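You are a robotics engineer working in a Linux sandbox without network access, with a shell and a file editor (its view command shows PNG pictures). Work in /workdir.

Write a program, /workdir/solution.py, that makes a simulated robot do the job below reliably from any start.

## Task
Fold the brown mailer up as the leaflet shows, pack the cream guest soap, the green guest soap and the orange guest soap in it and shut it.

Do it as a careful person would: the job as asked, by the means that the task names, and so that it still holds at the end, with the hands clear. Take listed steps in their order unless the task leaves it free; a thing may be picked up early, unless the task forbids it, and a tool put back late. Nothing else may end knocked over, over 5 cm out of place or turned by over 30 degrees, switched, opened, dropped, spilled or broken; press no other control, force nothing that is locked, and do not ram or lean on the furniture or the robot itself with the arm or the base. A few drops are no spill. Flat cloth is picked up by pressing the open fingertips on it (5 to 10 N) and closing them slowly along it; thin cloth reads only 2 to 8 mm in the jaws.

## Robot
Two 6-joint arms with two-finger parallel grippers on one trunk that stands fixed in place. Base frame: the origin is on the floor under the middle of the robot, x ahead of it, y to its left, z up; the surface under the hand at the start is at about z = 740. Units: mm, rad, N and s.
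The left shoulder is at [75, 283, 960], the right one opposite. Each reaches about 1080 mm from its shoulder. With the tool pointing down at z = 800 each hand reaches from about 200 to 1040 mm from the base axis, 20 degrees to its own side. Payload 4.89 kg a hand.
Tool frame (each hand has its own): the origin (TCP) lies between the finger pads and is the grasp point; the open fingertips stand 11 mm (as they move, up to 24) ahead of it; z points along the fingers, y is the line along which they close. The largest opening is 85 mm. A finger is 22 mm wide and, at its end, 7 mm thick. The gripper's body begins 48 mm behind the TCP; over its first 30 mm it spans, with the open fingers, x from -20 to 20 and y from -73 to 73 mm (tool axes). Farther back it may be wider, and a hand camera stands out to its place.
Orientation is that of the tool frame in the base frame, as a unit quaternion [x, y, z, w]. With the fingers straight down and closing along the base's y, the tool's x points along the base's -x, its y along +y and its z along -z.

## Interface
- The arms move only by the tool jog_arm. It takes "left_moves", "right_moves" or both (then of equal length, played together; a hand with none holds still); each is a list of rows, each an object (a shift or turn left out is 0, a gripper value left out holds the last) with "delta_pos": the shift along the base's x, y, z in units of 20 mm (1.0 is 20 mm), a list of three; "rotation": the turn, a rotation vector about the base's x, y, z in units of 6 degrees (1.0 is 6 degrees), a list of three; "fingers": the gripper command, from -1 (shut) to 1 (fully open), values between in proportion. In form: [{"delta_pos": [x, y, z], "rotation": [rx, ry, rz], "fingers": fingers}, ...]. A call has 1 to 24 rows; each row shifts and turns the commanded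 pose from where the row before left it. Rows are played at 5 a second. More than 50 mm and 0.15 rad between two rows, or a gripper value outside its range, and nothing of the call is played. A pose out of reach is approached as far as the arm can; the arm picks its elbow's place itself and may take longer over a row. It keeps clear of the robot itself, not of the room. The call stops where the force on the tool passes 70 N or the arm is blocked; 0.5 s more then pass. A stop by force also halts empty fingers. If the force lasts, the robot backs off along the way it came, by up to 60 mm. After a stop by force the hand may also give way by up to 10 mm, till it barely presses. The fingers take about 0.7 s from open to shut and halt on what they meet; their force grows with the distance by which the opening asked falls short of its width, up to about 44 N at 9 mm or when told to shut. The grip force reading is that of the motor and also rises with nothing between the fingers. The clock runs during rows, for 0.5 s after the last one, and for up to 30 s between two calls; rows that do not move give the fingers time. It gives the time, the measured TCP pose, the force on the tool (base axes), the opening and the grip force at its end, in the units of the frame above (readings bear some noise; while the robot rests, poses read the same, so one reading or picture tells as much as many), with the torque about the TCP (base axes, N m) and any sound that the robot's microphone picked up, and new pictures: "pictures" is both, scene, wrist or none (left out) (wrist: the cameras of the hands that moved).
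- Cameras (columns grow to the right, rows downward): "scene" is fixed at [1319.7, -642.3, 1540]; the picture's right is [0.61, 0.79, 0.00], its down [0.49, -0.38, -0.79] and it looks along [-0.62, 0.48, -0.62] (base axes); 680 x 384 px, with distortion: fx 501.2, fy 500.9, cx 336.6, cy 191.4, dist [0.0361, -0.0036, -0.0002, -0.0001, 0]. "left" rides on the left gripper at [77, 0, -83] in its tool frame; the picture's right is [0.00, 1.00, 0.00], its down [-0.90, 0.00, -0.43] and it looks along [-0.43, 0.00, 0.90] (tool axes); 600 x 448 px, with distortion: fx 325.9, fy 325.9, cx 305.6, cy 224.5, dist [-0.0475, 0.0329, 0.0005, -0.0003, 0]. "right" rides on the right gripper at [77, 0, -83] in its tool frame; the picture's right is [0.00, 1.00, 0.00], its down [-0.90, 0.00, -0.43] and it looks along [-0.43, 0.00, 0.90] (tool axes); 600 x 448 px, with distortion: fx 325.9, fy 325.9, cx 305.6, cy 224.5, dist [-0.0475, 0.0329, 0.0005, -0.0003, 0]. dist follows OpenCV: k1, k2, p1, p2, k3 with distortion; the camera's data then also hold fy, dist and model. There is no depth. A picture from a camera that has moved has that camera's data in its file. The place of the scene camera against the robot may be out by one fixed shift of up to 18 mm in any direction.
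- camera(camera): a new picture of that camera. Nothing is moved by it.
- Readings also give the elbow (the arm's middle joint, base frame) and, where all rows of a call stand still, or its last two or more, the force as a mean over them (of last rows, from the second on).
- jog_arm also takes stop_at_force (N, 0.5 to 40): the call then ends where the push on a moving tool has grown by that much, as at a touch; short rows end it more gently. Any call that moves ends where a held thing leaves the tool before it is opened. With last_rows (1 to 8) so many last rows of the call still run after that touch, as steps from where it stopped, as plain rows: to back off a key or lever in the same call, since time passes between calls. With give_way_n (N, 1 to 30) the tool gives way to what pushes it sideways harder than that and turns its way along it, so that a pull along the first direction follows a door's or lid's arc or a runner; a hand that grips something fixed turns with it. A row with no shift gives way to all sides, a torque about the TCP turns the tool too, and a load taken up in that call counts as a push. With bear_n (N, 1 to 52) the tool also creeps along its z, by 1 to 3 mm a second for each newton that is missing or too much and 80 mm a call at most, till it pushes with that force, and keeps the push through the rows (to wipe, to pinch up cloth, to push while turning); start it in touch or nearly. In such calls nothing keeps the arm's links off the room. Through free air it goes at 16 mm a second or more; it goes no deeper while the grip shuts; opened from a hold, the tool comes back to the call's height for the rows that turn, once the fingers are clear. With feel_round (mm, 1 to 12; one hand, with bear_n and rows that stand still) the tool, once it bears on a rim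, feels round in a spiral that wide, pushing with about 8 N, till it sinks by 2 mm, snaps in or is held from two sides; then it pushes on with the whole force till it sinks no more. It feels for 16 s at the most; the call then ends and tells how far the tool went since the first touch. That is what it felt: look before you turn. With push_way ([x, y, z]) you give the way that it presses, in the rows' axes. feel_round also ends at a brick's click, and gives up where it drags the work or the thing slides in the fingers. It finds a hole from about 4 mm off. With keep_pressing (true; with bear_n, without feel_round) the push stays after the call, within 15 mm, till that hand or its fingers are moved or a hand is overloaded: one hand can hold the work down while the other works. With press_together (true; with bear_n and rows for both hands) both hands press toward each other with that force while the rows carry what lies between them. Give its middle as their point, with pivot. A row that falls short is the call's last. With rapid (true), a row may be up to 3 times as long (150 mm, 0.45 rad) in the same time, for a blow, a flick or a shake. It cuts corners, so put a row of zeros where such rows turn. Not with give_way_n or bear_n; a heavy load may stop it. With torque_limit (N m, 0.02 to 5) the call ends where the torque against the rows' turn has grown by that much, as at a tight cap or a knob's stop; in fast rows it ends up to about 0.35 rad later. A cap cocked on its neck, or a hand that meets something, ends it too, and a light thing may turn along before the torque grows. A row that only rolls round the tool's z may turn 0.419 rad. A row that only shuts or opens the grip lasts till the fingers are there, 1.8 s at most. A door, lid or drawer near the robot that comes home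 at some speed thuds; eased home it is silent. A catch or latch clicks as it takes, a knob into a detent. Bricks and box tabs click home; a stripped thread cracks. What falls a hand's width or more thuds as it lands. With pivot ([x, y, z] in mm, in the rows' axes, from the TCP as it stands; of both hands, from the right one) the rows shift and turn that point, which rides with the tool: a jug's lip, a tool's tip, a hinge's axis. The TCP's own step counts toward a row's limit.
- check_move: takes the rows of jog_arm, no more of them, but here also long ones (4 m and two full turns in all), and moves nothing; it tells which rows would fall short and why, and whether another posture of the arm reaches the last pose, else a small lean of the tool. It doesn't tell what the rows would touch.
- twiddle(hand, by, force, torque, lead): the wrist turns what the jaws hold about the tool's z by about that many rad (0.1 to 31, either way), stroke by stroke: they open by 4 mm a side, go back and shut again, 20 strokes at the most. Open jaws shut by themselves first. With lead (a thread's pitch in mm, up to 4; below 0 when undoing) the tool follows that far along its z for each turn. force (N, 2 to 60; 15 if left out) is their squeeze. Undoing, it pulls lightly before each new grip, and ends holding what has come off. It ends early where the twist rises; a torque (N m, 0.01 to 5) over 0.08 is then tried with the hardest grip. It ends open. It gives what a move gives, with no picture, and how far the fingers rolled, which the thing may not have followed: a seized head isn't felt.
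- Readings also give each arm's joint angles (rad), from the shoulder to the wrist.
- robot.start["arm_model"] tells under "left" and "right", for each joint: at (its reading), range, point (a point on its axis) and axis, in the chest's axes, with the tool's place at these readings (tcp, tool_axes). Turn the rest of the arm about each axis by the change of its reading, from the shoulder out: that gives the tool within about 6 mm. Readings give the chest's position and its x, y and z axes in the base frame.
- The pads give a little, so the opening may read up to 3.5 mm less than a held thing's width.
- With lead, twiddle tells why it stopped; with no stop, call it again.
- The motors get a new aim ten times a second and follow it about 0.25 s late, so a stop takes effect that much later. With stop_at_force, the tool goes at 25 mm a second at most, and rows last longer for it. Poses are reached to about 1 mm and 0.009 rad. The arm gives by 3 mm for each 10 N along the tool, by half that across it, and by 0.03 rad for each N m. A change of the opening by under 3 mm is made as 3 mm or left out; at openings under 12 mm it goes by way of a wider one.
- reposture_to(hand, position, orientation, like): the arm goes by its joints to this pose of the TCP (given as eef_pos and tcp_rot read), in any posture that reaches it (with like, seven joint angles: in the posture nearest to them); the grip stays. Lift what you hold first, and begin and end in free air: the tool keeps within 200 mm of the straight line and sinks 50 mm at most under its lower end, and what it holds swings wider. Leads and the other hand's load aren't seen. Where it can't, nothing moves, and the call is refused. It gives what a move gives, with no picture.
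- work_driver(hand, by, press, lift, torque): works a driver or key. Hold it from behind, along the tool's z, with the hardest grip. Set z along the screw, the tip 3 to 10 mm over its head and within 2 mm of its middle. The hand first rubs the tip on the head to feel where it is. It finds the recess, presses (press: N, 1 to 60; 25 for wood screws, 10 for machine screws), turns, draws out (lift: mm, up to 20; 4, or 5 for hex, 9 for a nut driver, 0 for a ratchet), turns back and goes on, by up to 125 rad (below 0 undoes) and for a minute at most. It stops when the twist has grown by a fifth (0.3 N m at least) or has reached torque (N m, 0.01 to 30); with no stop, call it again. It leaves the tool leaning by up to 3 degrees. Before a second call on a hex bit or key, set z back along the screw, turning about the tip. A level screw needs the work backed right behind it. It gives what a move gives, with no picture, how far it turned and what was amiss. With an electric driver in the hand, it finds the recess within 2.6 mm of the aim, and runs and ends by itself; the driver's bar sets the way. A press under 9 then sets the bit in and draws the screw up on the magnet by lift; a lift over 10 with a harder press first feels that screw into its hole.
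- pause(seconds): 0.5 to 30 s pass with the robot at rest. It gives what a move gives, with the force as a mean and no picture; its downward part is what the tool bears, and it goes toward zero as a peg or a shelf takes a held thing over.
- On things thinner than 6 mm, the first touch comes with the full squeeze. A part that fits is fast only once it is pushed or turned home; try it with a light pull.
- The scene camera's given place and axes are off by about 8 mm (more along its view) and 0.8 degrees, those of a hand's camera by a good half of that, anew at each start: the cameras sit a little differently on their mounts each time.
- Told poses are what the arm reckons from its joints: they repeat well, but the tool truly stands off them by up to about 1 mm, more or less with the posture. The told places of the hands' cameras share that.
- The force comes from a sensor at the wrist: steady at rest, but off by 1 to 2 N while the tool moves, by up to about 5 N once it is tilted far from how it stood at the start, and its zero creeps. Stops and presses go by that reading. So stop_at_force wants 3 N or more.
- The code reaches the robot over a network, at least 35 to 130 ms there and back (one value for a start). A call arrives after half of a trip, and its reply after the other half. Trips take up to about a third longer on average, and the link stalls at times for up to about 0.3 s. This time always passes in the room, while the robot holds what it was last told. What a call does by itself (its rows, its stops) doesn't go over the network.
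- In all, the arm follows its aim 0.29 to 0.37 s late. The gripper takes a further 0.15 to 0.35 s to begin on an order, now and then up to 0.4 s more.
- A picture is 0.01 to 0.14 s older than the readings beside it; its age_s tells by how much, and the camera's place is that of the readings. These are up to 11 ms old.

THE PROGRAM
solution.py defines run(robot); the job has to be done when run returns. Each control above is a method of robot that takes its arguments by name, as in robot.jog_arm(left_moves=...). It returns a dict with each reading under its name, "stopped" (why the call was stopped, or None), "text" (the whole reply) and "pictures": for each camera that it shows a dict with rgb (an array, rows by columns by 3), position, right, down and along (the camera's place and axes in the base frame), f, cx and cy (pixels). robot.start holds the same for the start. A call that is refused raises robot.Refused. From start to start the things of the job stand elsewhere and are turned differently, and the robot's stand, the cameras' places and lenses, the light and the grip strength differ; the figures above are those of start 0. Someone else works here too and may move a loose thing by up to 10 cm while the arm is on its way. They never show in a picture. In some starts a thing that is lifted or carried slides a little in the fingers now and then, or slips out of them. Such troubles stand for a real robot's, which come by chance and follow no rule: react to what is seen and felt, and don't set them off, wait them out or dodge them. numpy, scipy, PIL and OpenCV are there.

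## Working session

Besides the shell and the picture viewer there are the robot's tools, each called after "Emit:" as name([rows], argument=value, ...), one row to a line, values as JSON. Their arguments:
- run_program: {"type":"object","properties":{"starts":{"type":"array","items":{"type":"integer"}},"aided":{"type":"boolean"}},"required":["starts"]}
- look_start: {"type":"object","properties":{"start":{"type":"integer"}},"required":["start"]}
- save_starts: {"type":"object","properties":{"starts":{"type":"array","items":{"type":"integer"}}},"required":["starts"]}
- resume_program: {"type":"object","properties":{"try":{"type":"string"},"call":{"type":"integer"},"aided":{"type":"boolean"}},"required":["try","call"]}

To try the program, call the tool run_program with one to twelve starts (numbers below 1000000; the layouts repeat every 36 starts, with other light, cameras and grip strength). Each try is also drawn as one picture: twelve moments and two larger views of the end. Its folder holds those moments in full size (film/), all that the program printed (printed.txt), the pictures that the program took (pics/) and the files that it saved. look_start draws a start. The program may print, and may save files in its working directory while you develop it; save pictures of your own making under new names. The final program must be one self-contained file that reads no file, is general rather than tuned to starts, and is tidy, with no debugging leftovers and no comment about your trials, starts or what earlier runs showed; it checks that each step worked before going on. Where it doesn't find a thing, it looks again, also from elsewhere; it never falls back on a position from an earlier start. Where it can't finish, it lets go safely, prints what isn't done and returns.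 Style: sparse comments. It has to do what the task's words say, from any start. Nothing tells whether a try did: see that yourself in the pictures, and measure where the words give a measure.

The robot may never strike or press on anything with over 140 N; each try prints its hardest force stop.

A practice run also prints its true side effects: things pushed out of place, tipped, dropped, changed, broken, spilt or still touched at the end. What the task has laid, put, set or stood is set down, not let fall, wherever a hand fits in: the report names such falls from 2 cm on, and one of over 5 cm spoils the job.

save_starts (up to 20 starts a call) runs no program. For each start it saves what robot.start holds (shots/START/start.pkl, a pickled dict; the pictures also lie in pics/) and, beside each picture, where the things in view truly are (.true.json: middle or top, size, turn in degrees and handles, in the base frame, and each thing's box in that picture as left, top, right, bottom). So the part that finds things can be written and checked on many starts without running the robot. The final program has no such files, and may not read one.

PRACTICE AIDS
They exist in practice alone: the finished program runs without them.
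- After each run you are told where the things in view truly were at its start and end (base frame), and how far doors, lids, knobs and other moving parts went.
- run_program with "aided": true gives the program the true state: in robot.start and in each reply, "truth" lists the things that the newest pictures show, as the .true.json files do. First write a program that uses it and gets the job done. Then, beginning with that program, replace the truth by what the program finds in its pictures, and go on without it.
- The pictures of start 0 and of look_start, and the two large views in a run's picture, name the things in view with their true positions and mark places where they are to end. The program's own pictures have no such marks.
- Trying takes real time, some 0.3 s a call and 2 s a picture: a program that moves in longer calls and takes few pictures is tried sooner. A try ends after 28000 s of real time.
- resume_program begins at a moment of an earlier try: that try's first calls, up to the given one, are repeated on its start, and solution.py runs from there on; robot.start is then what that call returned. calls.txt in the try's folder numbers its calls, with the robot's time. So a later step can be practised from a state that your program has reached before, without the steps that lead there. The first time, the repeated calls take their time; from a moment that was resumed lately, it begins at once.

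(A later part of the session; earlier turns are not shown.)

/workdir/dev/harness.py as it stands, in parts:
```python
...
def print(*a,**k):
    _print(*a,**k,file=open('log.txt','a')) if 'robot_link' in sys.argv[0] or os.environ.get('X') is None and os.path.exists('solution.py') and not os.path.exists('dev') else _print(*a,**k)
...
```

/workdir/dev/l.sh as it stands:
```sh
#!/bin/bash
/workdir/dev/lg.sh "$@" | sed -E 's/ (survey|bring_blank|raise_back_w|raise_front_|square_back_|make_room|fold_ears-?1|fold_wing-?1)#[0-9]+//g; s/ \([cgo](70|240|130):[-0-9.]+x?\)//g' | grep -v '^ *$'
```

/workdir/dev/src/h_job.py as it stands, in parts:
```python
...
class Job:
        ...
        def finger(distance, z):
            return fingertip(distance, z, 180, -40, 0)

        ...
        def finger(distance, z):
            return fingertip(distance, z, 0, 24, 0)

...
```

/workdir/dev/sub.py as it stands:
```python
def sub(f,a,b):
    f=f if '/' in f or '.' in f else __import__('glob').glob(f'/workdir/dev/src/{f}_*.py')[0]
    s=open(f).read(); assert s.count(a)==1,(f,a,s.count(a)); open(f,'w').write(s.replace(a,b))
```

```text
truly, at the start (base frame, mm): brown mailer middle [840.0, -110.0, 741.0], turned 90.0 degrees; cream guest soap middle [918.0, 351.0, 755.0], turned 165.0 degrees; brown mailer inside top [836.0, -110.0, 743.0], turned 90.0 degrees; green guest soap middle [897.0, 280.0, 755.0], turned 160.0 degrees; orange guest soap middle [875.0, 209.0, 755.0], turned 164.0 degrees; brown mailer tuck flap middle [598.0, -110.0, 741.0], turned to -0.0 degrees (shut 90.0, open 0.0); brown mailer lid middle [676.0, -110.0, 741.0], turned to -0.0 degrees (shut 90.0, open 0.0); brown mailer left lid wing middle [674.0, -216.0, 741.0], turned to 0.0 degrees (shut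 90.0, open 0.0); brown mailer right lid wing middle [674.0, -4.0, 741.0], turned to 0.0 degrees (shut 90.0, open 0.0); brown mailer back wall middle [757.0, -110.0, 741.0], turned to -0.0 degrees (shut 90.0, open 0.0); brown mailer left back ear middle [758.0, -230.0, 741.0], turned to 0.0 degrees (shut 90.0, open 0.0); brown mailer right back ear middle [758.0, 9.0, 741.0], turned to 0.0 degrees (shut 90.0, open 0.0); brown mailer left outer wall middle [840.0, -235.0, 741.0], turned to -0.0 degrees (shut 90.0, open 0.0); brown mailer right outer wall middle [840.0, 15.0, 741.0], turned to -0.0 degrees (shut 90.0, open 0.0); brown mailer left wall top middle [840.0, -265.0, 741.0], turned to 0.0 degrees (shut 90.0, open 0.0); guest soap tray middle [897.0, 280.0, 746.0], turned 163.0 degrees
truly, at the end (base frame, mm): brown mailer middle [471.0, 11.0, 741.0], turned 90.0 degrees; cream guest soap middle [470.0, -41.0, 754.0], turned 3.0 degrees; brown mailer inside top [467.0, 11.0, 743.0], turned 90.0 degrees; green guest soap middle [468.0, 62.0, 754.0], turned 1.0 degrees; orange guest soap middle [468.0, 10.0, 754.0], turned 3.0 degrees; mailer leaflet middle [542.0, -540.0, 873.0], turned 91.0 degrees; brown mailer left wall top middle [472.0, -84.0, 794.0], turned to 92.0 degrees (shut 90.0, open 0.0); brown mailer left outer wall middle [472.0, -87.0, 768.0], turned to 89.5 degrees (shut 90.0, open 0.0); brown mailer left lid wing middle [471.0, -76.0, 773.0], turned to 88.8 degrees (shut 90.0, open 0.0); brown mailer left inner wall middle [472.0, -80.0, 768.0], turned to 87.2 degrees (shut 90.0, open 0.0); brown mailer lid middle [470.0, 11.0, 792.0], turned to 91.4 degrees (shut 90.0, open 0.0)
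truly, parts that move: brown mailer tuck flap turns from 90 (shut) to 0 (open) degrees: -0 at the start, -0 to 114 on the way, 88.1 at the end; brown mailer lid turns from 90 (shut) to 0 (open) degrees: -0 at the start, -2.2 to 91.4 on the way, 91.4 at the end; brown mailer left lid wing turns from 90 (shut) to 0 (open) degrees: 0 at the start, -0.7 to 148.6 on the way, 88.8 at the end; brown mailer right lid wing turns from 90 (shut) to 0 (open) degrees: 0 at the start, -13.1 to 150.7 on the way, 88.8 at the end; brown mailer back wall turns from 90 (shut) to 0 (open) degrees: -0 at the start, -0.1 to 148 on the way, 91 at the end; brown mailer left back ear turns from 90 (shut) to 0 (open) degrees: 0 at the start, -27.8 to 153.6 on the way, 89.5 at the end; brown mailer right back ear turns from 90 (shut) to 0 (open) degrees: 0 at the start, -27.8 to 151.1 on the way, 89.5 at the end; brown mailer left outer wall turns from 90 (shut) to 0 (open) degrees: -0 at the start, -0.1 to 92.1 on the way, 89.5 at the end
DONE

start 93: the program ran to its end; ended at 955 s after 389 calls; force stops 0; side effects: none; picture: runs/068_start93/film.png
truly, at the start (base frame, mm): brown mailer middle [790.0, -110.0, 741.0], turned 90.0 degrees; cream guest soap middle [712.0, 364.0, 755.0], turned 162.0 degrees; brown mailer inside top [786.0, -110.0, 743.0], turned 90.0 degrees; green guest soap middle [687.0, 295.0, 755.0], turned 157.0 degrees; orange guest soap middle [661.0, 225.0, 755.0], turned 161.0 degrees; brown mailer left lid wing middle [624.0, -216.0, 741.0], turned to 0.0 degrees (shut 90.0, open 0.0); brown mailer lid middle [626.0, -110.0, 741.0], turned to -0.0 degrees (shut 90.0, open 0.0); brown mailer tuck flap middle [548.0, -110.0, 741.0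], turned to -0.0 degrees (shut 90.0, open 0.0); guest soap tray middle [687.0, 295.0, 746.0], turned 160.0 degrees; brown mailer back wall middle [707.0, -110.0, 741.0], turned to -0.0 degrees (shut 90.0, open 0.0); brown mailer left back ear middle [708.0, -230.0, 741.0], turned to 0.0 degrees (shut 90.0, open 0.0); brown mailer right lid wing middle [624.0, -4.0, 741.0], turned to 0.0 degrees (shut 90.0, open 0.0); brown mailer left outer wall middle [790.0, -235.0, 741.0], turned to -0.0 degrees (shut 90.0, open 0.0); brown mailer right back ear middle [708.0, 9.0, 741.0], turned to 0.0 degrees (shut 90.0, open 0.0); brown mailer left wall top middle [790.0, -265.0, 741.0], turned to 0.0 degrees (shut 90.0, open 0.0); brown mailer left inner wall middle [790.0, -294.0, 741.0], turned to 0.0 degrees (shut 90.0, open 0.0)
truly, at the end (base frame, mm): brown mailer middle [456.0, 24.0, 741.0], turned 88.0 degrees; cream guest soap middle [451.0, -26.0, 754.0], turned -2.0 degrees; brown mailer inside top [452.0, 24.0, 743.0], turned 88.0 degrees; green guest soap middle [457.0, 79.0, 754.0], turned -3.0 degrees; orange guest soap middle [454.0, 29.0, 754.0], turned 0.0 degrees; mailer leaflet middle [481.0, -534.0, 873.0], turned 90.0 degrees; brown mailer left wall top middle [453.0, -71.0, 794.0], turned to 92.0 degrees (shut 90.0, open 0.0); brown mailer left outer wall middle [453.0, -75.0, 768.0], turned to 89.5 degrees (shut 90.0, open 0.0); brown mailer left lid wing middle [453.0, -63.0, 773.0], turned to 88.8 degrees (shut 90.0, open 0.0); brown mailer left inner wall middle [453.0, -67.0, 768.0], turned to 87.3 degrees (shut 90.0, open 0.0); guest soap tray middle [687.0, 295.0, 746.0], turned 160.0 degrees; brown mailer lid middle [455.0, 24.0, 792.0],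 turned to 91.4 degrees (shut 90.0, open 0.0)
truly, parts that move: brown mailer left lid wing turns from 90 (shut) to 0 (open) degrees: 0 at the start, -0.6 to 145 on the way, 88.8 at the end; brown mailer lid turns from 90 (shut) to 0 (open) degrees: -0 at the start, -1.4 to 91.4 on the way, 91.4 at the end; brown mailer tuck flap turns from 90 (shut) to 0 (open) degrees: -0 at the start, -0 to 111.9 on the way, 88.1 at the end; brown mailer back wall turns from 90 (shut) to 0 (open) degrees: -0 at the start, -0 to 148.2 on the way, 91 at the end; brown mailer left back ear turns from 90 (shut) to 0 (open) degrees: 0 at the start, -28.1 to 152.6 on the way, 89.5 at the end; brown mailer right lid wing turns from 90 (shut) to 0 (open) degrees: 0 at the start, -14.3 to 149.2 on the way, 88.8 at the end; brown mailer left outer wall turns from 90 (shut) to 0 (open) degrees: -0 at the start, -0.1 to 90.5 on the way, 89.5 at the end; brown mailer right back ear turns from 90 (shut) to 0 (open) degrees: 0 at the start, -28.1 to 150.1 on the way, 89.5 at the end
DONE

start 96: the program ran to its end; ended at 947 s after 387 calls; force stops 1, the hardest at 70 N; side effects: none; picture: runs/068_start96/film.png
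truly, at the start (base frame, mm): brown mailer middle [790.0, -110.0, 741.0], turned 90.0 degrees; cream guest soap middle [766.0, 222.0, 755.0], turned -23.0 degrees; brown mailer inside top [786.0, -110.0, 743.0], turned 90.0 degrees; green guest soap middle [798.0, 289.0, 755.0], turned -28.0 degrees; orange guest soap middle [829.0, 356.0, 755.0], turned -24.0 degrees; brown mailer lid middle [626.0, -110.0, 741.0], turned to -0.0 degrees (shut 90.0, open 0.0); brown mailer back wall middle [707.0, -110.0, 741.0], turned to -0.0 degrees (shut 90.0, open 0.0); brown mailer left lid wing middle [624.0, -216.0, 741.0], turned to 0.0 degrees (shut 90.0, open 0.0); brown mailer left back ear middle [708.0, -230.0, 741.0], turned to 0.0 degrees (shut 90.0, open 0.0); brown mailer tuck flap middle [548.0, -110.0, 741.0], turned to -0.0 degrees (shut 90.0, open 0.0); brown mailer right lid wing middle [624.0, -4.0, 741.0], turned to 0.0 degrees (shut 90.0, open 0.0); brown mailer right back ear middle [708.0, 9.0, 741.0], turned to 0.0 degrees (shut 90.0, open 0.0); brown mailer left outer wall middle [790.0, -235.0, 741.0], turned to -0.0 degrees (shut 90.0, open 0.0); brown mailer left wall top middle [790.0, -265.0, 741.0], turned to 0.0 degrees (shut 90.0, open 0.0); brown mailer right outer wall middle [790.0, 15.0, 741.0], turned to -0.0 degrees (shut 90.0, open 0.0); brown mailer left inner wall middle [790.0, -294.0, 741.0], turned to 0.0 degrees (shut 90.0, open 0.0)
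truly, at the end (base frame, mm): brown mailer middle [450.0, 21.0, 741.0], turned 91.0 degrees; cream guest soap middle [448.0, -31.0, 754.0], turned -179.0 degrees; brown mailer inside top [446.0, 21.0, 743.0], turned 91.0 degrees; green guest soap middle [448.0, 73.0, 754.0], turned -180.0 degrees; orange guest soap middle [447.0, 18.0, 754.0], turned 178.0 degrees; brown mailer left wall top middle [451.0, -74.0, 794.0], turned to 92.3 degrees (shut 90.0, open 0.0); mailer leaflet middle [523.0, -551.0, 873.0], turned 89.0 degrees; brown mailer left outer wall middle [451.0, -77.0, 768.0], turned to 89.5 degrees (shut 90.0, open 0.0); brown mailer left lid wing middle [451.0, -66.0, 773.0], turned to 88.8 degrees (shut 90.0, open 0.0); brown mailer left inner wall middle [451.0, -70.0, 768.0], turned to 86.9 degrees (shut 90.0, open 0.0); brown mailer lid middle [449.0, 21.0, 792.0], turned to 91.4 degrees (shut 90.0, open 0.0)
truly, parts that move: brown mailer lid turns from 90 (shut) to 0 (open) degrees: -0 at the start, -2.1 to 91.4 on the way, 91.4 at the end; brown mailer back wall turns from 90 (shut) to 0 (open) degrees: -0 at the start, -0 to 148.1 on the way, 91 at the end; brown mailer left lid wing turns from 90 (shut) to 0 (open) degrees: 0 at the start, -1.5 to 149 on the way, 88.8 at the end; brown mailer left back ear turns from 90 (shut) to 0 (open) degrees: 0 at the start, -27.9 to 155.9 on the way, 89.5 at the end; brown mailer tuck flap turns from 90 (shut) to 0 (open) degrees: -0 at the start, -0 to 115.5 on the way, 88.1 at the end; brown mailer right lid wing turns from 90 (shut) to 0 (open) degrees: 0 at the start, -13.3 to 150.5 on the way, 88.8 at the end; brown mailer right back ear turns from 90 (shut) to 0 (open) degrees: 0 at the start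, -27.9 to 154.2 on the way, 89.5 at the end; brown mailer left outer wall turns from 90 (shut) to 0 (open) degrees: -0 at the start, -0.1 to 90.5 on the way, 89.5 at the end
DONE

start 97: the program ran to its end; ended at 1059 s after 415 calls; force stops 2, the hardest at 70 N; side effects: none; picture: runs/068_start97/film.png
truly, at the start (base frame, mm): brown mailer middle [740.0, -110.0, 741.0], turned 90.0 degrees; cream guest soap middle [586.0, 216.0, 755.0], turned -39.0 degrees; brown mailer inside top [736.0, -110.0, 743.0], turned 90.0 degrees; green guest soap middle [635.0, 272.0, 755.0], turned -44.0 degrees; orange guest soap middle [683.0, 328.0, 755.0], turned -40.0 degrees; brown mailer left lid wing middle [574.0, -216.0, 741.0], turned to 0.0 degrees (shut 90.0, open 0.0); brown mailer lid middle [576.0, -110.0, 741.0], turned to -0.0 degrees (shut 90.0, open 0.0); brown mailer back wall middle [657.0, -110.0, 741.0], turned to -0.0 degrees (shut 90.0, open 0.0); brown mailer left back ear middle [658.0, -230.0, 741.0], turned to 0.0 degrees (shut 90.0, open 0.0); guest soap tray middle [635.0, 272.0, 746.0], turned -41.0 degrees; brown mailer tuck flap middle [498.0, -110.0, 741.0], turned to -0.0 degrees (shut 90.0, open 0.0); brown mailer left outer wall middle [740.0, -235.0, 741.0], turned to -0.0 degrees (shut 90.0, open 0.0); brown mailer left wall top middle [740.0, -265.0, 741.0], turned to 0.0 degrees (shut 90.0, open 0.0); brown mailer right lid wing middle [574.0, -4.0, 741.0], turned to 0.0 degrees (shut 90.0, open 0.0); brown mailer left inner wall middle [740.0, -294.0, 741.0], turned to 0.0 degrees (shut 90.0, open 0.0); brown mailer right back ear middle [658.0, 10.0, 741.0], turned to 0.0 degrees (shut 90.0, open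 0.0)
truly, at the end (base frame, mm): brown mailer middle [401.0, -30.0, 741.0], turned 89.0 degrees; cream guest soap middle [397.0, -84.0, 754.0], turned 179.0 degrees; brown mailer inside top [397.0, -30.0, 743.0], turned 89.0 degrees; green guest soap middle [402.0, 22.0, 754.0], turned 179.0 degrees; orange guest soap middle [399.0, -32.0, 754.0], turned -178.0 degrees; mailer leaflet middle [490.0, -540.0, 873.0], turned 90.0 degrees; brown mailer left wall top middle [400.0, -126.0, 794.0], turned to 93.0 degrees (shut 90.0, open 0.0); brown mailer left outer wall middle [400.0, -129.0, 768.0], turned to 89.5 degrees (shut 90.0, open 0.0); brown mailer left lid wing middle [400.0, -118.0, 773.0], turned to 88.8 degrees (shut 90.0, open 0.0); brown mailer left inner wall middle [400.0, -122.0, 768.0], turned to 86.2 degrees (shut 90.0, open 0.0); guest soap tray middle [640.0, 278.0, 746.0], turned -41.0 degrees; brown mailer lid middle [401.0, -30.0, 792.0], turned to 91.2 degrees (shut 90.0, open 0.0)
truly, parts that move: brown mailer left lid wing turns from 90 (shut) to 0 (open) degrees: 0 at the start, -1.2 to 149.3 on the way, 88.8 at the end; brown mailer lid turns from 90 (shut) to 0 (open) degrees: -0 at the start, -1.4 to 91.2 on the way, 91.2 at the end; brown mailer back wall turns from 90 (shut) to 0 (open) degrees: -0 at the start, -0.1 to 148 on the way, 91.2 at the end; brown mailer left back ear turns from 90 (shut) to 0 (open) degrees: 0 at the start, -27.8 to 153.6 on the way, 89.5 at the end; brown mailer tuck flap turns from 90 (shut) to 0 (open) degrees: -0 at the start, -0 to 116.2 on the way, 88.3 at the end; brown mailer left outer wall turns from 90 (shut) to 0 (open) degrees: -0 at the start, -0.1 to 90.5 on the way, 89.5 at the end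; brown mailer left wall top turns from 90 (shut) to 0 (open) degrees: 0 at the start, -2.3 to 94 on the way, 93 at the end; brown mailer right lid wing turns from 90 (shut) to 0 (open) degrees: 0 at the start, -11.8 to 148.4 on the way, 88.8 at the end
DONE

start 98: the program ran to its end; ended at 987 s after 409 calls; force stops 1, the hardest at 70 N; side effects: none; picture: runs/068_start98/film.png
truly, at the start (base frame, mm): brown mailer middle [743.0, -217.0, 741.0], turned 90.0 degrees; cream guest soap middle [567.0, 140.0, 755.0], turned -71.0 degrees; brown mailer inside top [739.0, -217.0, 743.0], turned 90.0 degrees; green guest soap middle [637.0, 161.0, 755.0], turned -76.0 degrees; orange guest soap middle [708.0, 183.0, 755.0], turned -72.0 degrees; brown mailer left back ear middle [663.0, -337.0, 741.0], turned to 0.0 degrees (shut 90.0, open 0.0); brown mailer left lid wing middle [578.0, -325.0, 741.0], turned to 0.0 degrees (shut 90.0, open 0.0); guest soap tray middle [637.0, 161.0, 746.0], turned -73.0 degrees; brown mailer back wall middle [660.0, -218.0, 741.0], turned to -0.0 degrees (shut 90.0, open 0.0); brown mailer left outer wall middle [744.0, -342.0, 741.0], turned to -0.0 degrees (shut 90.0, open 0.0); brown mailer lid middle [579.0, -218.0, 741.0], turned to -0.0 degrees (shut 90.0, open 0.0); brown mailer left wall top middle [744.0, -372.0, 741.0], turned to 0.0 degrees (shut 90.0, open 0.0); brown mailer left inner wall middle [745.0, -401.0, 741.0], turned to 0.0 degrees (shut 90.0, open 0.0); brown mailer tuck flap middle [501.0, -219.0, 741.0], turned to -0.0 degrees (shut 90.0, open 0.0); brown mailer left front ear middle [826.0, -336.0, 741.0], turned to -0.0 degrees (shut 90.0, open 0.0); brown mailer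 right lid wing middle [577.0, -112.0, 741.0], turned to 0.0 degrees (shut 90.0, open 0.0)
truly, at the end (base frame, mm): brown mailer middle [399.0, -39.0, 741.0], turned 90.0 degrees; cream guest soap middle [392.0, -96.0, 754.0], turned 178.0 degrees; brown mailer inside top [395.0, -39.0, 743.0], turned 90.0 degrees; green guest soap middle [390.0, 18.0, 754.0], turned -178.0 degrees; orange guest soap middle [391.0, -39.0, 754.0], turned -179.0 degrees; brown mailer left wall top middle [399.0, -134.0, 794.0], turned to 92.2 degrees (shut 90.0, open 0.0); mailer leaflet middle [490.0, -640.0, 873.0], turned 90.0 degrees; brown mailer left outer wall middle [399.0, -138.0, 768.0], turned to 89.5 degrees (shut 90.0, open 0.0); brown mailer left lid wing middle [399.0, -127.0, 773.0], turned to 88.8 degrees (shut 90.0, open 0.0); brown mailer left inner wall middle [399.0, -131.0, 768.0], turned to 87.1 degrees (shut 90.0, open 0.0); brown mailer lid middle [398.0, -39.0, 792.0], turned to 91.4 degrees (shut 90.0, open 0.0)
truly, parts that move: brown mailer left back ear turns from 90 (shut) to 0 (open) degrees: 0 at the start, -12.3 to 152.4 on the way, 89.5 at the end; brown mailer left lid wing turns from 90 (shut) to 0 (open) degrees: 0 at the start, -1.4 to 149.1 on the way, 88.8 at the end; brown mailer back wall turns from 90 (shut) to 0 (open) degrees: -0 at the start, -0.1 to 148.3 on the way, 91 at the end; brown mailer left outer wall turns from 90 (shut) to 0 (open) degrees: -0 at the start, -0.1 to 91 on the way, 89.5 at the end; brown mailer lid turns from 90 (shut) to 0 (open) degrees: -0 at the start, -2 to 91.4 on the way, 91.4 at the end; brown mailer left wall top turns from 90 (shut) to 0 (open) degrees: 0 at the start, -2.1 to 93.6 on the way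, 92.2 at the end; brown mailer left inner wall turns from 90 (shut) to 0 (open) degrees: 0 at the start, 0 to 109.7 on the way, 87.1 at the end; brown mailer tuck flap turns from 90 (shut) to 0 (open) degrees: -0 at the start, -0 to 119.6 on the way, 88 at the end
DONE

start 99: the program ran to its end; ended at 953 s after 397 calls; force stops 1, the hardest at 70 N; side effects: none; picture: runs/068_start99/film.png
truly, at the start (base frame, mm): brown mailer middle [790.0, -60.0, 741.0], turned 90.0 degrees; cream guest soap middle [664.0, 227.0, 755.0], turned -5.0 degrees; brown mailer inside top [786.0, -60.0, 743.0], turned 90.0 degrees; green guest soap middle [673.0, 301.0, 755.0], turned -10.0 degrees; orange guest soap middle [682.0, 374.0, 755.0], turned -6.0 degrees; guest soap tray middle [673.0, 301.0, 746.0], turned -7.0 degrees; brown mailer left lid wing middle [624.0, -166.0, 741.0], turned to 0.0 degrees (shut 90.0, open 0.0); brown mailer left back ear middle [708.0, -180.0, 741.0], turned to 0.0 degrees (shut 90.0, open 0.0); brown mailer lid middle [626.0, -60.0, 741.0], turned to -0.0 degrees (shut 90.0, open 0.0); brown mailer tuck flap middle [548.0, -60.0, 741.0], turned to -0.0 degrees (shut 90.0, open 0.0); brown mailer back wall middle [707.0, -60.0, 741.0], turned to -0.0 degrees (shut 90.0, open 0.0); brown mailer right lid wing middle [624.0, 46.0, 741.0], turned to 0.0 degrees (shut 90.0, open 0.0); brown mailer left outer wall middle [790.0, -185.0, 741.0], turned to -0.0 degrees (shut 90.0, open 0.0); brown mailer left wall top middle [790.0, -215.0, 741.0], turned to 0.0 degrees (shut 90.0, open 0.0); brown mailer left inner wall middle [790.0, -244.0, 741.0], turned to 0.0 degrees (shut 90.0, open 0.0); mailer leaflet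 middle [525.0, -490.0, 873.0], turned 89.0 degrees
truly, at the end (base frame, mm): brown mailer middle [419.0, 6.0, 741.0], turned 90.0 degrees; cream guest soap middle [416.0, -52.0, 754.0], turned 178.0 degrees; brown mailer inside top [415.0, 6.0, 743.0], turned 90.0 degrees; green guest soap middle [418.0, 62.0, 754.0], turned -178.0 degrees; orange guest soap middle [419.0, 5.0, 754.0], turned 179.0 degrees; mailer leaflet middle [525.0, -490.0, 873.0], turned 89.0 degrees; brown mailer left wall top middle [419.0, -89.0, 794.0], turned to 93.6 degrees (shut 90.0, open 0.0); brown mailer left outer wall middle [419.0, -93.0, 768.0], turned to 89.5 degrees (shut 90.0, open 0.0); brown mailer left lid wing middle [418.0, -81.0, 773.0], turned to 88.8 degrees (shut 90.0, open 0.0); brown mailer left inner wall middle [419.0, -85.0, 768.0], turned to 85.6 degrees (shut 90.0, open 0.0); guest soap tray middle [675.0, 310.0, 746.0], turned -7.0 degrees; brown mailer lid middle [419.0, 6.0, 792.0], turned to 91.5 degrees (shut 90.0, open 0.0)
truly, parts that move: brown mailer left lid wing turns from 90 (shut) to 0 (open) degrees: 0 at the start, -1.5 to 146.9 on the way, 88.8 at the end; brown mailer left back ear turns from 90 (shut) to 0 (open) degrees: 0 at the start, -27.8 to 152.9 on the way, 89.5 at the end; brown mailer lid turns from 90 (shut) to 0 (open) degrees: -0 at the start, -1.4 to 91.5 on the way, 91.5 at the end; brown mailer tuck flap turns from 90 (shut) to 0 (open) degrees: -0 at the start, -0 to 112.9 on the way, 88 at the end; brown mailer back wall turns from 90 (shut) to 0 (open) degrees: -0 at the start, -0.1 to 147.9 on the way, 90.9 at the end; brown mailer right lid wing turns from 90 (shut) to 0 (open) degrees: 0 at the start, -8.7 to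 145.4 on the way, 88.8 at the end; brown mailer left outer wall turns from 90 (shut) to 0 (open) degrees: -0 at the start, -0.1 to 90.5 on the way, 89.5 at the end; brown mailer left wall top turns from 90 (shut) to 0 (open) degrees: 0 at the start, -2.3 to 94 on the way, 93.6 at the end
DONE
```

```bash
cd /workdir; for r in runs/068_*; do echo "== $r"; grep -E 'STOP|SHORT|BLOCKED|TROUBLE|False' $r/log.txt | cut -c1-170; done
```

```text
== runs/068_start82
   STOP 245 stopped in row 3 (right hand): the force on the tool passed its limit at 70 N (the readings are from after the stop); the commanded pose is now the me
== runs/068_start83
   STOP 290 stopped in row 9 (left hand): the force on the tool changed by as much as was asked; the commanded pose now lies on the row's line, as far along as th
== runs/068_start84
   STOP 241 stopped in row 3 (right hand): the force on the tool passed its limit at 70 N (the readings are from after the stop); the commanded pose is now the me
== runs/068_start88
== runs/068_start89
   STOP 285 stopped in row 9 (left hand): the force on the tool changed by as much as was asked; the commanded pose now lies on the row's line, as far along as th
== runs/068_start90
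   STOP 148 stopped in row 9 (left hand): the force on the tool passed its limit at 70 N (the readings are from after the stop); the commanded pose is now the mea
== runs/068_start91
   STOP 272 stopped in row 9 (left hand): the force on the tool changed by as much as was asked; the commanded pose now lies on the row's line, as far along as th
== runs/068_start93
== runs/068_start96
   STOP 231 stopped in row 5 (right hand): the force on the tool passed its limit at 70 N (the readings are from after the stop); the commanded pose is now the me
== runs/068_start97
   STOP 222 stopped in row 8 (left hand): the force on the tool passed its limit at 70 N (the readings are from after the stop); the commanded pose is now the mea
  BLOCKED fold_side #223 stopped in row 8 (left hand): the force on the tool passed its limit at 70 N (the readings are from 
   STOP 268 stopped in row 3 (right hand): the force on the tool passed its limit at 70 N (the readings are from after the stop); the commanded pose is now the me
   STOP 304 stopped in row 9 (left hand): the force on the tool changed by as much as was asked; the commanded pose now lies on the row's line, as far along as th
== runs/068_start98
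   STOP 28 stopped in row 7 (right hand): the force on the tool passed its limit at 70 N (the readings are from after the stop); the commanded pose is now the me
  BLOCKED bring_blank #29 stopped in row 7 (right hand): the force on the tool passed its limit at 70 N (the readings are from
== runs/068_start99
   STOP 247 stopped in row 3 (right hand): the force on the tool passed its limit at 70 N (the readings are from after the stop); the commanded pose is now the me
   STOP 284 stopped in row 9 (left hand): the force on the tool changed by as much as was asked; the commanded pose now lies on the row's line, as far along as th
   STOP 305 stopped in row 9 (left hand): the force on the tool changed by as much as was asked; the commanded pose now lies on the row's line, as far along as th
```

```bash
cd /workdir; cat dev/lg.sh; dev/l.sh 068_start97 068_start98 | cut -c1-260
```

```text
#!/bin/bash
# compact log: steps, failures, large errors
for r in "$@"; do echo "== $r"; python3 - $r <<'P'
import sys,re
o=''
for l in open(f'/workdir/runs/{sys.argv[1]}/log.txt'):
    l=l.rstrip()
    m=re.match(r'(\w+)\[(.*)\] -> (\w+) #(\d+)',l)
    if m: o+=f" {m[1][:12]}{m[2].replace(chr(39),'')}{'' if m[3]=='True' else '!FAIL'}#{m[4]}"; continue
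    m=re.match(r'\s+#(\d+) (\w+) moved \[(.*?)\] err \[(.*?)\](.*)',l)
    if m:
        mv,er=[list(map(float,x.split())) for x in (m[3],m[4])]; an=[x for x in re.findall(r'\w+=-?\d+\([-+]\d+\)',m[5]) if abs(int(re.search(r'\((.*)\)',x)[1]))>7]
        if m[2]!='True' or max(map(abs,er[:2]))>3 or abs(er[2])>1.5 or an or max(map(abs,mv[:2]))>19 or abs(mv[2])>4: o+=f'\n   #{m[1]} {m[2]} moved {mv} err {er} {" ".join(an)}\n'
        continue
    m=re.match(r'\s+(cream|green|orange) (\d+) (\S+) \[.*\] err \[(.*)\] z=(\d+)',l)
    if m:
        e=list(map(float,m[4].split())); d=max(map(abs,e[:2])); o+=f" ({m[1][0]}{m[2]}:{m[3]}{'x' if d>20 else '' if d<4 else f' e{d:.0f}'})"; continue
    if l.startswith('TAG'): o+=l[4:]; continue
    o+='\n'+l[:150]+'\n'
print(re.sub(r'\n+','\n',o))
P
done
== 068_start97
1798410337_9201_174
   #183 True moved [1.9, 0.6, -0.5] err [-5.0, -0.1, -0.9] 
 fold_side-1#184
   STOP 222 stopped in row 8 (left hand): the force on the tool passed its limit at 70 N (the readings are from after the stop); the commanded pose is
  BLOCKED fold_side #223 stopped in row 8 (left hand): the force on the tool passed its limit at 70 N (the readings are from
   STOP 268 stopped in row 3 (right hand): the force on the tool passed its limit at 70 N (the readings are from after the stop); the commanded pose i
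 fold_side1#281
   STOP 304 stopped in row 9 (left hand): the force on the tool changed by as much as was asked; the commanded pose now lies on the row's line, as far
 packcream#311 packgreen#331 pack_betweenorange#353 shut_lid#415
DONE
== 068_start98
1798410275_9160_207
   STOP 28 stopped in row 7 (right hand): the force on the tool passed its limit at 70 N (the readings are from after the stop); the commanded pose is
  BLOCKED bring_blank #29 stopped in row 7 (right hand): the force on the tool passed its limit at 70 N (the readings are from
   #210 True moved [-0.7, -1.1, -0.1] err [-4.4, 2.3, -1.4] 
 fold_side-1#211 fold_side1#285 packcream#305 packgreen#325 pack_betweenorange#347 shut_lid#409
DONE
```

```bash
cd /workdir; S='[LR](top|outer|inner|frontE|backE|wing)'; f(){ echo "== $1"; awk -v a=$2 -v b=$3 '$1+0>=a && $1+0<=b' runs/068_start$1/trace.txt | sed -E 's/ jog//; s/the force on the tool passed.*\|/70N |/; s/\|.*d=/d=/' | cut -c1-200; }; f 82 242 247; f 84 239 242; f 96 229 232; f 99 245 248; f 90 146 149; f 97 219 223; f 98 25 29
```

```text
== 82
242 t=629 L[-2 84 42 -181 0 3] w41.3 F(-2 16 8) r[7 -39 3 90 7 -5] w0.0 F(-2 -9 35)  d=[-2.7 -1.8  1.7]
243 t=632 L[-2 85 33 -181 1 3] w34.7 F(-1 14 8) r[7 -39 3 90 7 -5] w0.0 F(-3 -10 35)  d=[-3.7 -2.8  2.7]
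244 t=634 L[-1 87 16 -180 -0 0] w24.3 F(-1 -4 6) r[7 -39 3 90 7 -5] w0.0 F(-3 -8 35)  d=[-3.7 -2.8  2.7]
245 t=635 L[-1 89 17 -179 0 0] w9.6 F(0 5 2) r[8 -39 4 90 7 -5] w0.0 F(-2 -3 6)  STOP stopped in row 3 (right hand): 70N d=[-4.7 -5.8  1.7]
246 t=636 l[-1 89 17 -179 0 0] w9.6 F(0 6 8) R[7 -39 3 90 6 -5] w0.0 F(0 -16 38)  d=[-4.7 -6.8  1.7]
247 t=638 L[-0 90 17 -180 -0 0] w9.6 F(-3 -8 14) r[7 -38 3 90 6 -6] w0.0 F(1 -12 37)  d=[-4.7 -5.8  0.7]
== 84
239 t=604 L[-0 83 29 -180 -0 0] w34.0 F(-0 0 2) r[6 -36 3 90 7 -5] w0.0 F(-5 -7 31)  d=[-3.3 -2.4  1.5]
240 t=606 L[0 86 15 -180 -0 0] w24.0 F(-1 -4 6) r[6 -36 3 90 7 -5] w0.0 F(-4 -7 31)  d=[-3.3 -2.4  1.5]
241 t=607 L[2 90 15 -179 -0 1] w18.0 F(-0 1 4) r[7 -35 5 90 7 -5] w0.0 F(-0 0 0)  STOP stopped in row 3 (right hand): 70N d=[-3.3 -1.4  0.5]
242 t=608 l[2 91 15 -179 -0 0] w9.2 F(2 4 3) R[7 -36 3 90 7 -6] w0.0 F(-3 -4 38)  d=[-3.3 -4.4  0.5]
== 96
229 t=575 L[-0 228 79 -90 -0 0] w0.0 F(-0 -0 -0) r[5 -37 3 90 7 -5] w0.0 F(-3 -5 33)  d=[ 0.5 -1.1 -0.8]
230 t=578 L[1 175 15 -180 0 0] w64.4 F(-0 -0 0) r[5 -36 3 90 7 -5] w0.0 F(-3 -5 34)  d=[ 0.5 -1.1 -0.8]
231 t=580 L[0 158 33 -180 0 0] w2.8 F(0 1 1) r[5 -36 4 90 7 -5] w0.0 F(-1 -0 3)  STOP stopped in row 5 (right hand): 70N d=[ 1.5 -0.1  0.2]
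232 t=581 l[0 158 27 -180 -0 0] w2.8 F(1 1 0) R[5 -36 3 90 7 -5] w0.0 F(-6 -9 35)  d=[ 1.5 -0.1  0.2]
== 99
245 t=608 L[0 83 29 -180 -0 0] w35.1 F(-1 1 1) r[5 -36 3 90 7 -5] w0.0 F(-4 -9 35)  d=[-2.5 -1.8  2.3]
246 t=610 L[1 87 15 -180 0 0] w24.6 F(-1 -4 7) r[5 -36 3 90 7 -5] w0.0 F(-4 -8 34)  d=[-2.5 -1.8  2.3]
247 t=611 L[2 89 16 -179 0 1] w9.8 F(-0 4 6) r[5 -36 4 90 7 -5] w0.0 F(-0 -1 3)  STOP stopped in row 3 (right hand): 70N d=[-3.5 -6.8  1.3]
248 t=612 l[2 88 15 -179 0 0] w9.4 F(1 2 3) R[5 -36 3 90 7 -6] w0.0 F(-7 -6 38)  d=[-3.5 -6.8  1.3]
== 90
146 t=366 l[6 36 3 -90 7 6] w0.0 F(-4 4 31) R[-1 -227 10 90 0 -0] w0.0 F(-1 1 0)  d=[-0.6 -0.8 -0.4]
147 t=366 l[6 36 3 -90 7 6] w0.0 F(-3 3 31) R[-1 -225 4 90 0 0] w0.0 F(-1 1 0)  d=[-0.6 -0.8 -0.4]
148 t=369 l[6 38 4 -90 7 5] w0.0 F(1 1 3) R[-0 -219 -0 90 0 1] w0.0 F(-2 1 3)  STOP stopped in row 9 (left hand): 70N d=[ 0.4  2.2 -0.4]
149 t=370 L[6 37 3 -90 7 5] w0.0 F(-2 10 34) r[-1 -218 0 90 0 1] w0.0 F(-1 1 0)  d=[ 0.4  2.2 -0.4]
== 97
219 t=581 L[0 229 74 -90 0 0] w0.0 F(1 1 1) r[5 -33 3 90 7 -6] w0.0 F(-6 0 32)  d=[ 0.3 -0.4 -0.1]
220 t=583 L[-0 229 9 -90 0 0] w0.0 F(1 0 2) r[5 -33 3 90 7 -6] w0.0 F(-5 0 33)  d=[ 0.3 -0.4 -0.1]
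221 t=584 L[0 227 3 -90 0 0] w0.0 F(0 1 1) r[5 -33 3 90 7 -6] w0.0 F(-5 0 32)  d=[ 0.3 -0.4 -0.1]
222 t=586 L[1 220 -0 -90 0 0] w0.0 F(-2 0 4) r[5 -33 4 90 7 -6] w0.0 F(-1 0 4)  STOP stopped in row 8 (left hand): 70N d=[ 0.3 -0.4 -0.1]
223 t=587 l[1 220 -0 -90 0 0] w0.0 F(0 0 2) R[5 -33 3 90 7 -6] w0.0 F(-7 4 38)  d=[ 0.3 -0.4 -0.1]
== 98
25 t=44 l[-149 60 7 -45 -1 31] w0.0 F(5 0 38) R[-270 39 20 0 2 0] w0.0 F(-21 -3 4)  d=[ 3.2 -0.9  0.6]
26 t=45 l[-149 60 7 -45 -1 31] w0.0 F(5 0 38) R[-288 40 30 0 0 -0] w0.0 F(0 -0 0)  d=[ 3.2 -0.9  0.6]
27 t=46 l[-149 60 7 -45 -1 31] w0.0 F(4 -0 39) R[-286 40 4 0 0 -0] w0.0 F(0 0 0)  d=[ 3.2 -0.9  0.6]
28 t=48 l[-150 60 8 -45 -1 32] w0.0 F(-3 1 4) R[-278 40 -0 0 0 -0] w0.0 F(-1 0 5)  STOP stopped in row 7 (right hand): 70N d=[ 3.2 -0.9  0.6]
29 t=49 L[-150 60 7 -45 -1 31] w0.0 F(-0 1 42) r[-279 40 -0 0 0 -0] w0.0 F(1 -0 2)  d=[ 3.2 -0.9  0.6]
```

```bash
cd /workdir; cat > /tmp/s.py <<'EOF'
import pickle,numpy as np,sys
np.set_printoptions(precision=0,suppress=True,linewidth=200)
for n in (82,97,99):
    tag=open(f'/workdir/runs/068_start{n}/log.txt').readline().split()[1]
    L=pickle.load(open(f'/workdir/dev/data/soap{tag}.pkl','rb'))
    print(n)
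    for e in L:
        if e['span']==240: print('  ',e['colour'],{k:v[[0,1,3]] for k,v in e['all'].items()})
EOF
python3 /tmp/s.py; f(){ echo "== $1"; awk -v a=$2 -v b=$3 '$1+0>=a && $1+0<=b' runs/068_start$1/trace.txt | sed -E 's/ jog//; s/the force on the tool .*\|/F |/; s/\|.*d=/d=/; s/ r\[.*\) / /' | cut -c1-150; }; grep -n 'pack' runs/068_start99/log.txt; f 99 272 310
```

```text
82
   cream {'cream': array([672., 354., 149.]), 'green': array([631., 292., 144.]), 'orange': array([591., 230., 148.])}
   green {'cream': array([403., -85.,   0.]), 'green': array([631., 292., 144.]), 'orange': array([591., 230., 148.])}
   orange {'cream': array([403., -85.,   0.]), 'green': array([406.,  18.,   0.]), 'orange': array([591., 230., 148.])}
97
   cream {'cream': array([586., 216., -39.]), 'green': array([635., 272., -44.]), 'orange': array([683., 328., -40.])}
   green {'cream': array([400., -84., 180.]), 'green': array([641., 278., -44.]), 'orange': array([689., 334., -40.])}
   orange {'cream': array([400., -84., 180.]), 'green': array([403.,  20., 179.]), 'orange': array([689., 334., -40.])}
99
   cream {'cream': array([664., 227.,  -5.]), 'green': array([673., 301., -10.]), 'orange': array([682., 374.,  -6.])}
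   green {'cream': array([ 420.,  -49., -179.]), 'green': array([675., 310., -10.]), 'orange': array([685., 383.,  -6.])}
   orange {'cream': array([ 420.,  -49., -179.]), 'green': array([421.,  57., 180.]), 'orange': array([685., 383.,  -6.])}
39:pack['cream'] -> True #291 t=706
47:pack['green'] -> True #312 t=748
57:pack_between['orange'] -> True #335 t=792
== 99
273 t=671 L[229 368 298 -1 0 0] w82.7 F(-0 0 0)  d=[-1.6  1.4 -0.2]
275 t=674 L[208 223 245 -7 -8 1] w64.0 F(-0 -0 0)  d=[-1.6  1.4 -0.2]
276 t=675 L[226 221 118 -7 -8 1] w64.0 F(-0 1 1)  d=[-1.6  1.4 -0.2]
278 t=677 L[228 218 84 -7 -8 1] w64.0 F(-0 0 0)  d=[-1.6  1.4 -0.2]
279 t=680 L[238 218 13 -7 -8 2] w64.7 F(-1 0 6)  d=[-1.6  1.4 -0.2]
280 t=682 L[238 217 17 -7 -8 1] w46.0 F(0 -2 4)  d=[-1.6  1.4 -0.2]
281 t=687 L[141 -32 43 -166 7 -0] w46.0 F(0 1 -0)  d=[-1.6  1.4 -0.2]
282 t=688 L[133 -55 44 -180 8 -0] w46.0 F(0 1 -1)  d=[-1.6  1.4 -0.2]
283 t=691 L[5 -40 81 -181 8 12] w46.0 F(-1 1 -0)  d=[-1.6  1.4 -0.2]
284 t=694 L[-4 -54 21 -181 8 12] w46.0 F(-1 0 0)  STOP stopped in row 9 (left hand): F d=[-1.6  1.4 -0.2]
285 t=696 L[-4 -53 19 -181 8 12] w53.0 F(-1 1 1)  d=[-1.6  0.4 -0.2]
286 t=697 L[1 -47 51 -181 8 12] w53.0 F(-1 0 0)  d=[-1.6  0.4 -0.2]
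287 t=698 L[12 -31 128 -181 8 12] w53.0 F(-1 1 0)  d=[-1.6  0.4 -0.2]
288 t=700 L[29 -6 247 -181 8 12] w53.0 F(-1 -0 0)  d=[-1.6  0.4 -0.2]
289 t=705 L[46 -0 248 -14 15 1] w81.1 F(-0 0 0)  d=[-1.6  0.4 -0.2]
290 t=706 L[50 1 255 0 16 -0] w85.0 F(0 0 0)  d=[-1.6  0.4 -0.2]
292 t=708 L[50 0 256 0 16 0] w85.0 F(0 0 0)  d=[-2.   1.7 -0.1]
294 t=713 L[229 372 301 0 -0 0] w85.0 F(-0 0 -0)  d=[-1.9  1.6 -0. ]
296 t=715 L[221 311 246 -12 -8 2] w64.0 F(0 0 1)  d=[-1.9  1.6 -0. ]
297 t=717 L[238 308 120 -12 -8 2] w64.0 F(-1 1 1)  d=[-1.9  1.6 -0. ]
299 t=718 L[241 305 86 -10 -8 2] w64.0 F(-0 1 1)  d=[-1.9  1.6 -0. ]
300 t=722 L[251 303 12 -10 -8 2] w64.0 F(-1 0 0)  d=[-1.9  1.6 -0. ]
301 t=723 L[250 302 17 -10 -8 2] w46.0 F(0 0 0)  d=[-1.9  1.6 -0. ]
302 t=729 L[144 73 45 -166 7 -0] w46.0 F(-0 1 -1)  d=[-1.9  1.6 -0. ]
303 t=730 L[134 52 45 -180 8 -0] w46.0 F(-0 1 -0)  d=[-1.9  1.6 -0. ]
304 t=732 L[7 38 83 -180 8 -12] w46.0 F(1 0 -1)  d=[-1.9  1.6 -0. ]
305 t=736 L[-2 52 18 -180 8 -12] w46.0 F(1 1 0)  STOP stopped in row 9 (left hand): F d=[-1.9  1.6 -0. ]
306 t=738 L[-3 53 15 -180 8 -12] w53.0 F(1 0 0)  d=[-1.9  1.6 -0. ]
307 t=739 L[2 46 48 -180 8 -12] w53.0 F(1 1 -1)  d=[-1.9  1.6 -0. ]
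308 t=740 L[13 29 125 -180 8 -12] w53.0 F(1 1 -1)  d=[-1.9  1.6 -0. ]
309 t=741 L[31 2 246 -180 8 -12] w53.0 F(1 0 -1)  d=[-1.9  1.6 -0. ]
310 t=747 L[46 0 247 -15 16 -1] w80.3 F(0 1 0)  d=[-1.9  1.6 -0. ]
```

```bash
cd /workdir; python3 - <<'EOF'
import sys; sys.path.insert(0,'dev')
from sub import sub
sub('h','''finger(edge - inside, -1)], step=2.5, settle=1)''','''finger(edge - inside, -1)], step=1.5, settle=1)''')
EOF
cat > dev/build.sh <<'EOF'
#!/bin/bash
cd /workdir; python3 - <<'P'
import glob
parts=[open(f).read().strip('\n') for f in sorted(glob.glob('dev/src/*.py'))]
open('dev/built.py','w').write('\n\n\n'.join(parts)+'\n')
P
python3 -m pyflakes dev/built.py 2>/dev/null; python3 -m py_compile dev/built.py && wc -l dev/built.py; awk 'length>120{print FILENAME": "FNR": "length}' dev/built.py
EOF
chmod +x dev/build.sh; dev/build.sh
```

```text
1383 dev/built.py
dev/built.py: 339: 123
dev/built.py: 345: 121
dev/built.py: 386: 121
dev/built.py: 798: 122
dev/built.py: 1032: 121
```

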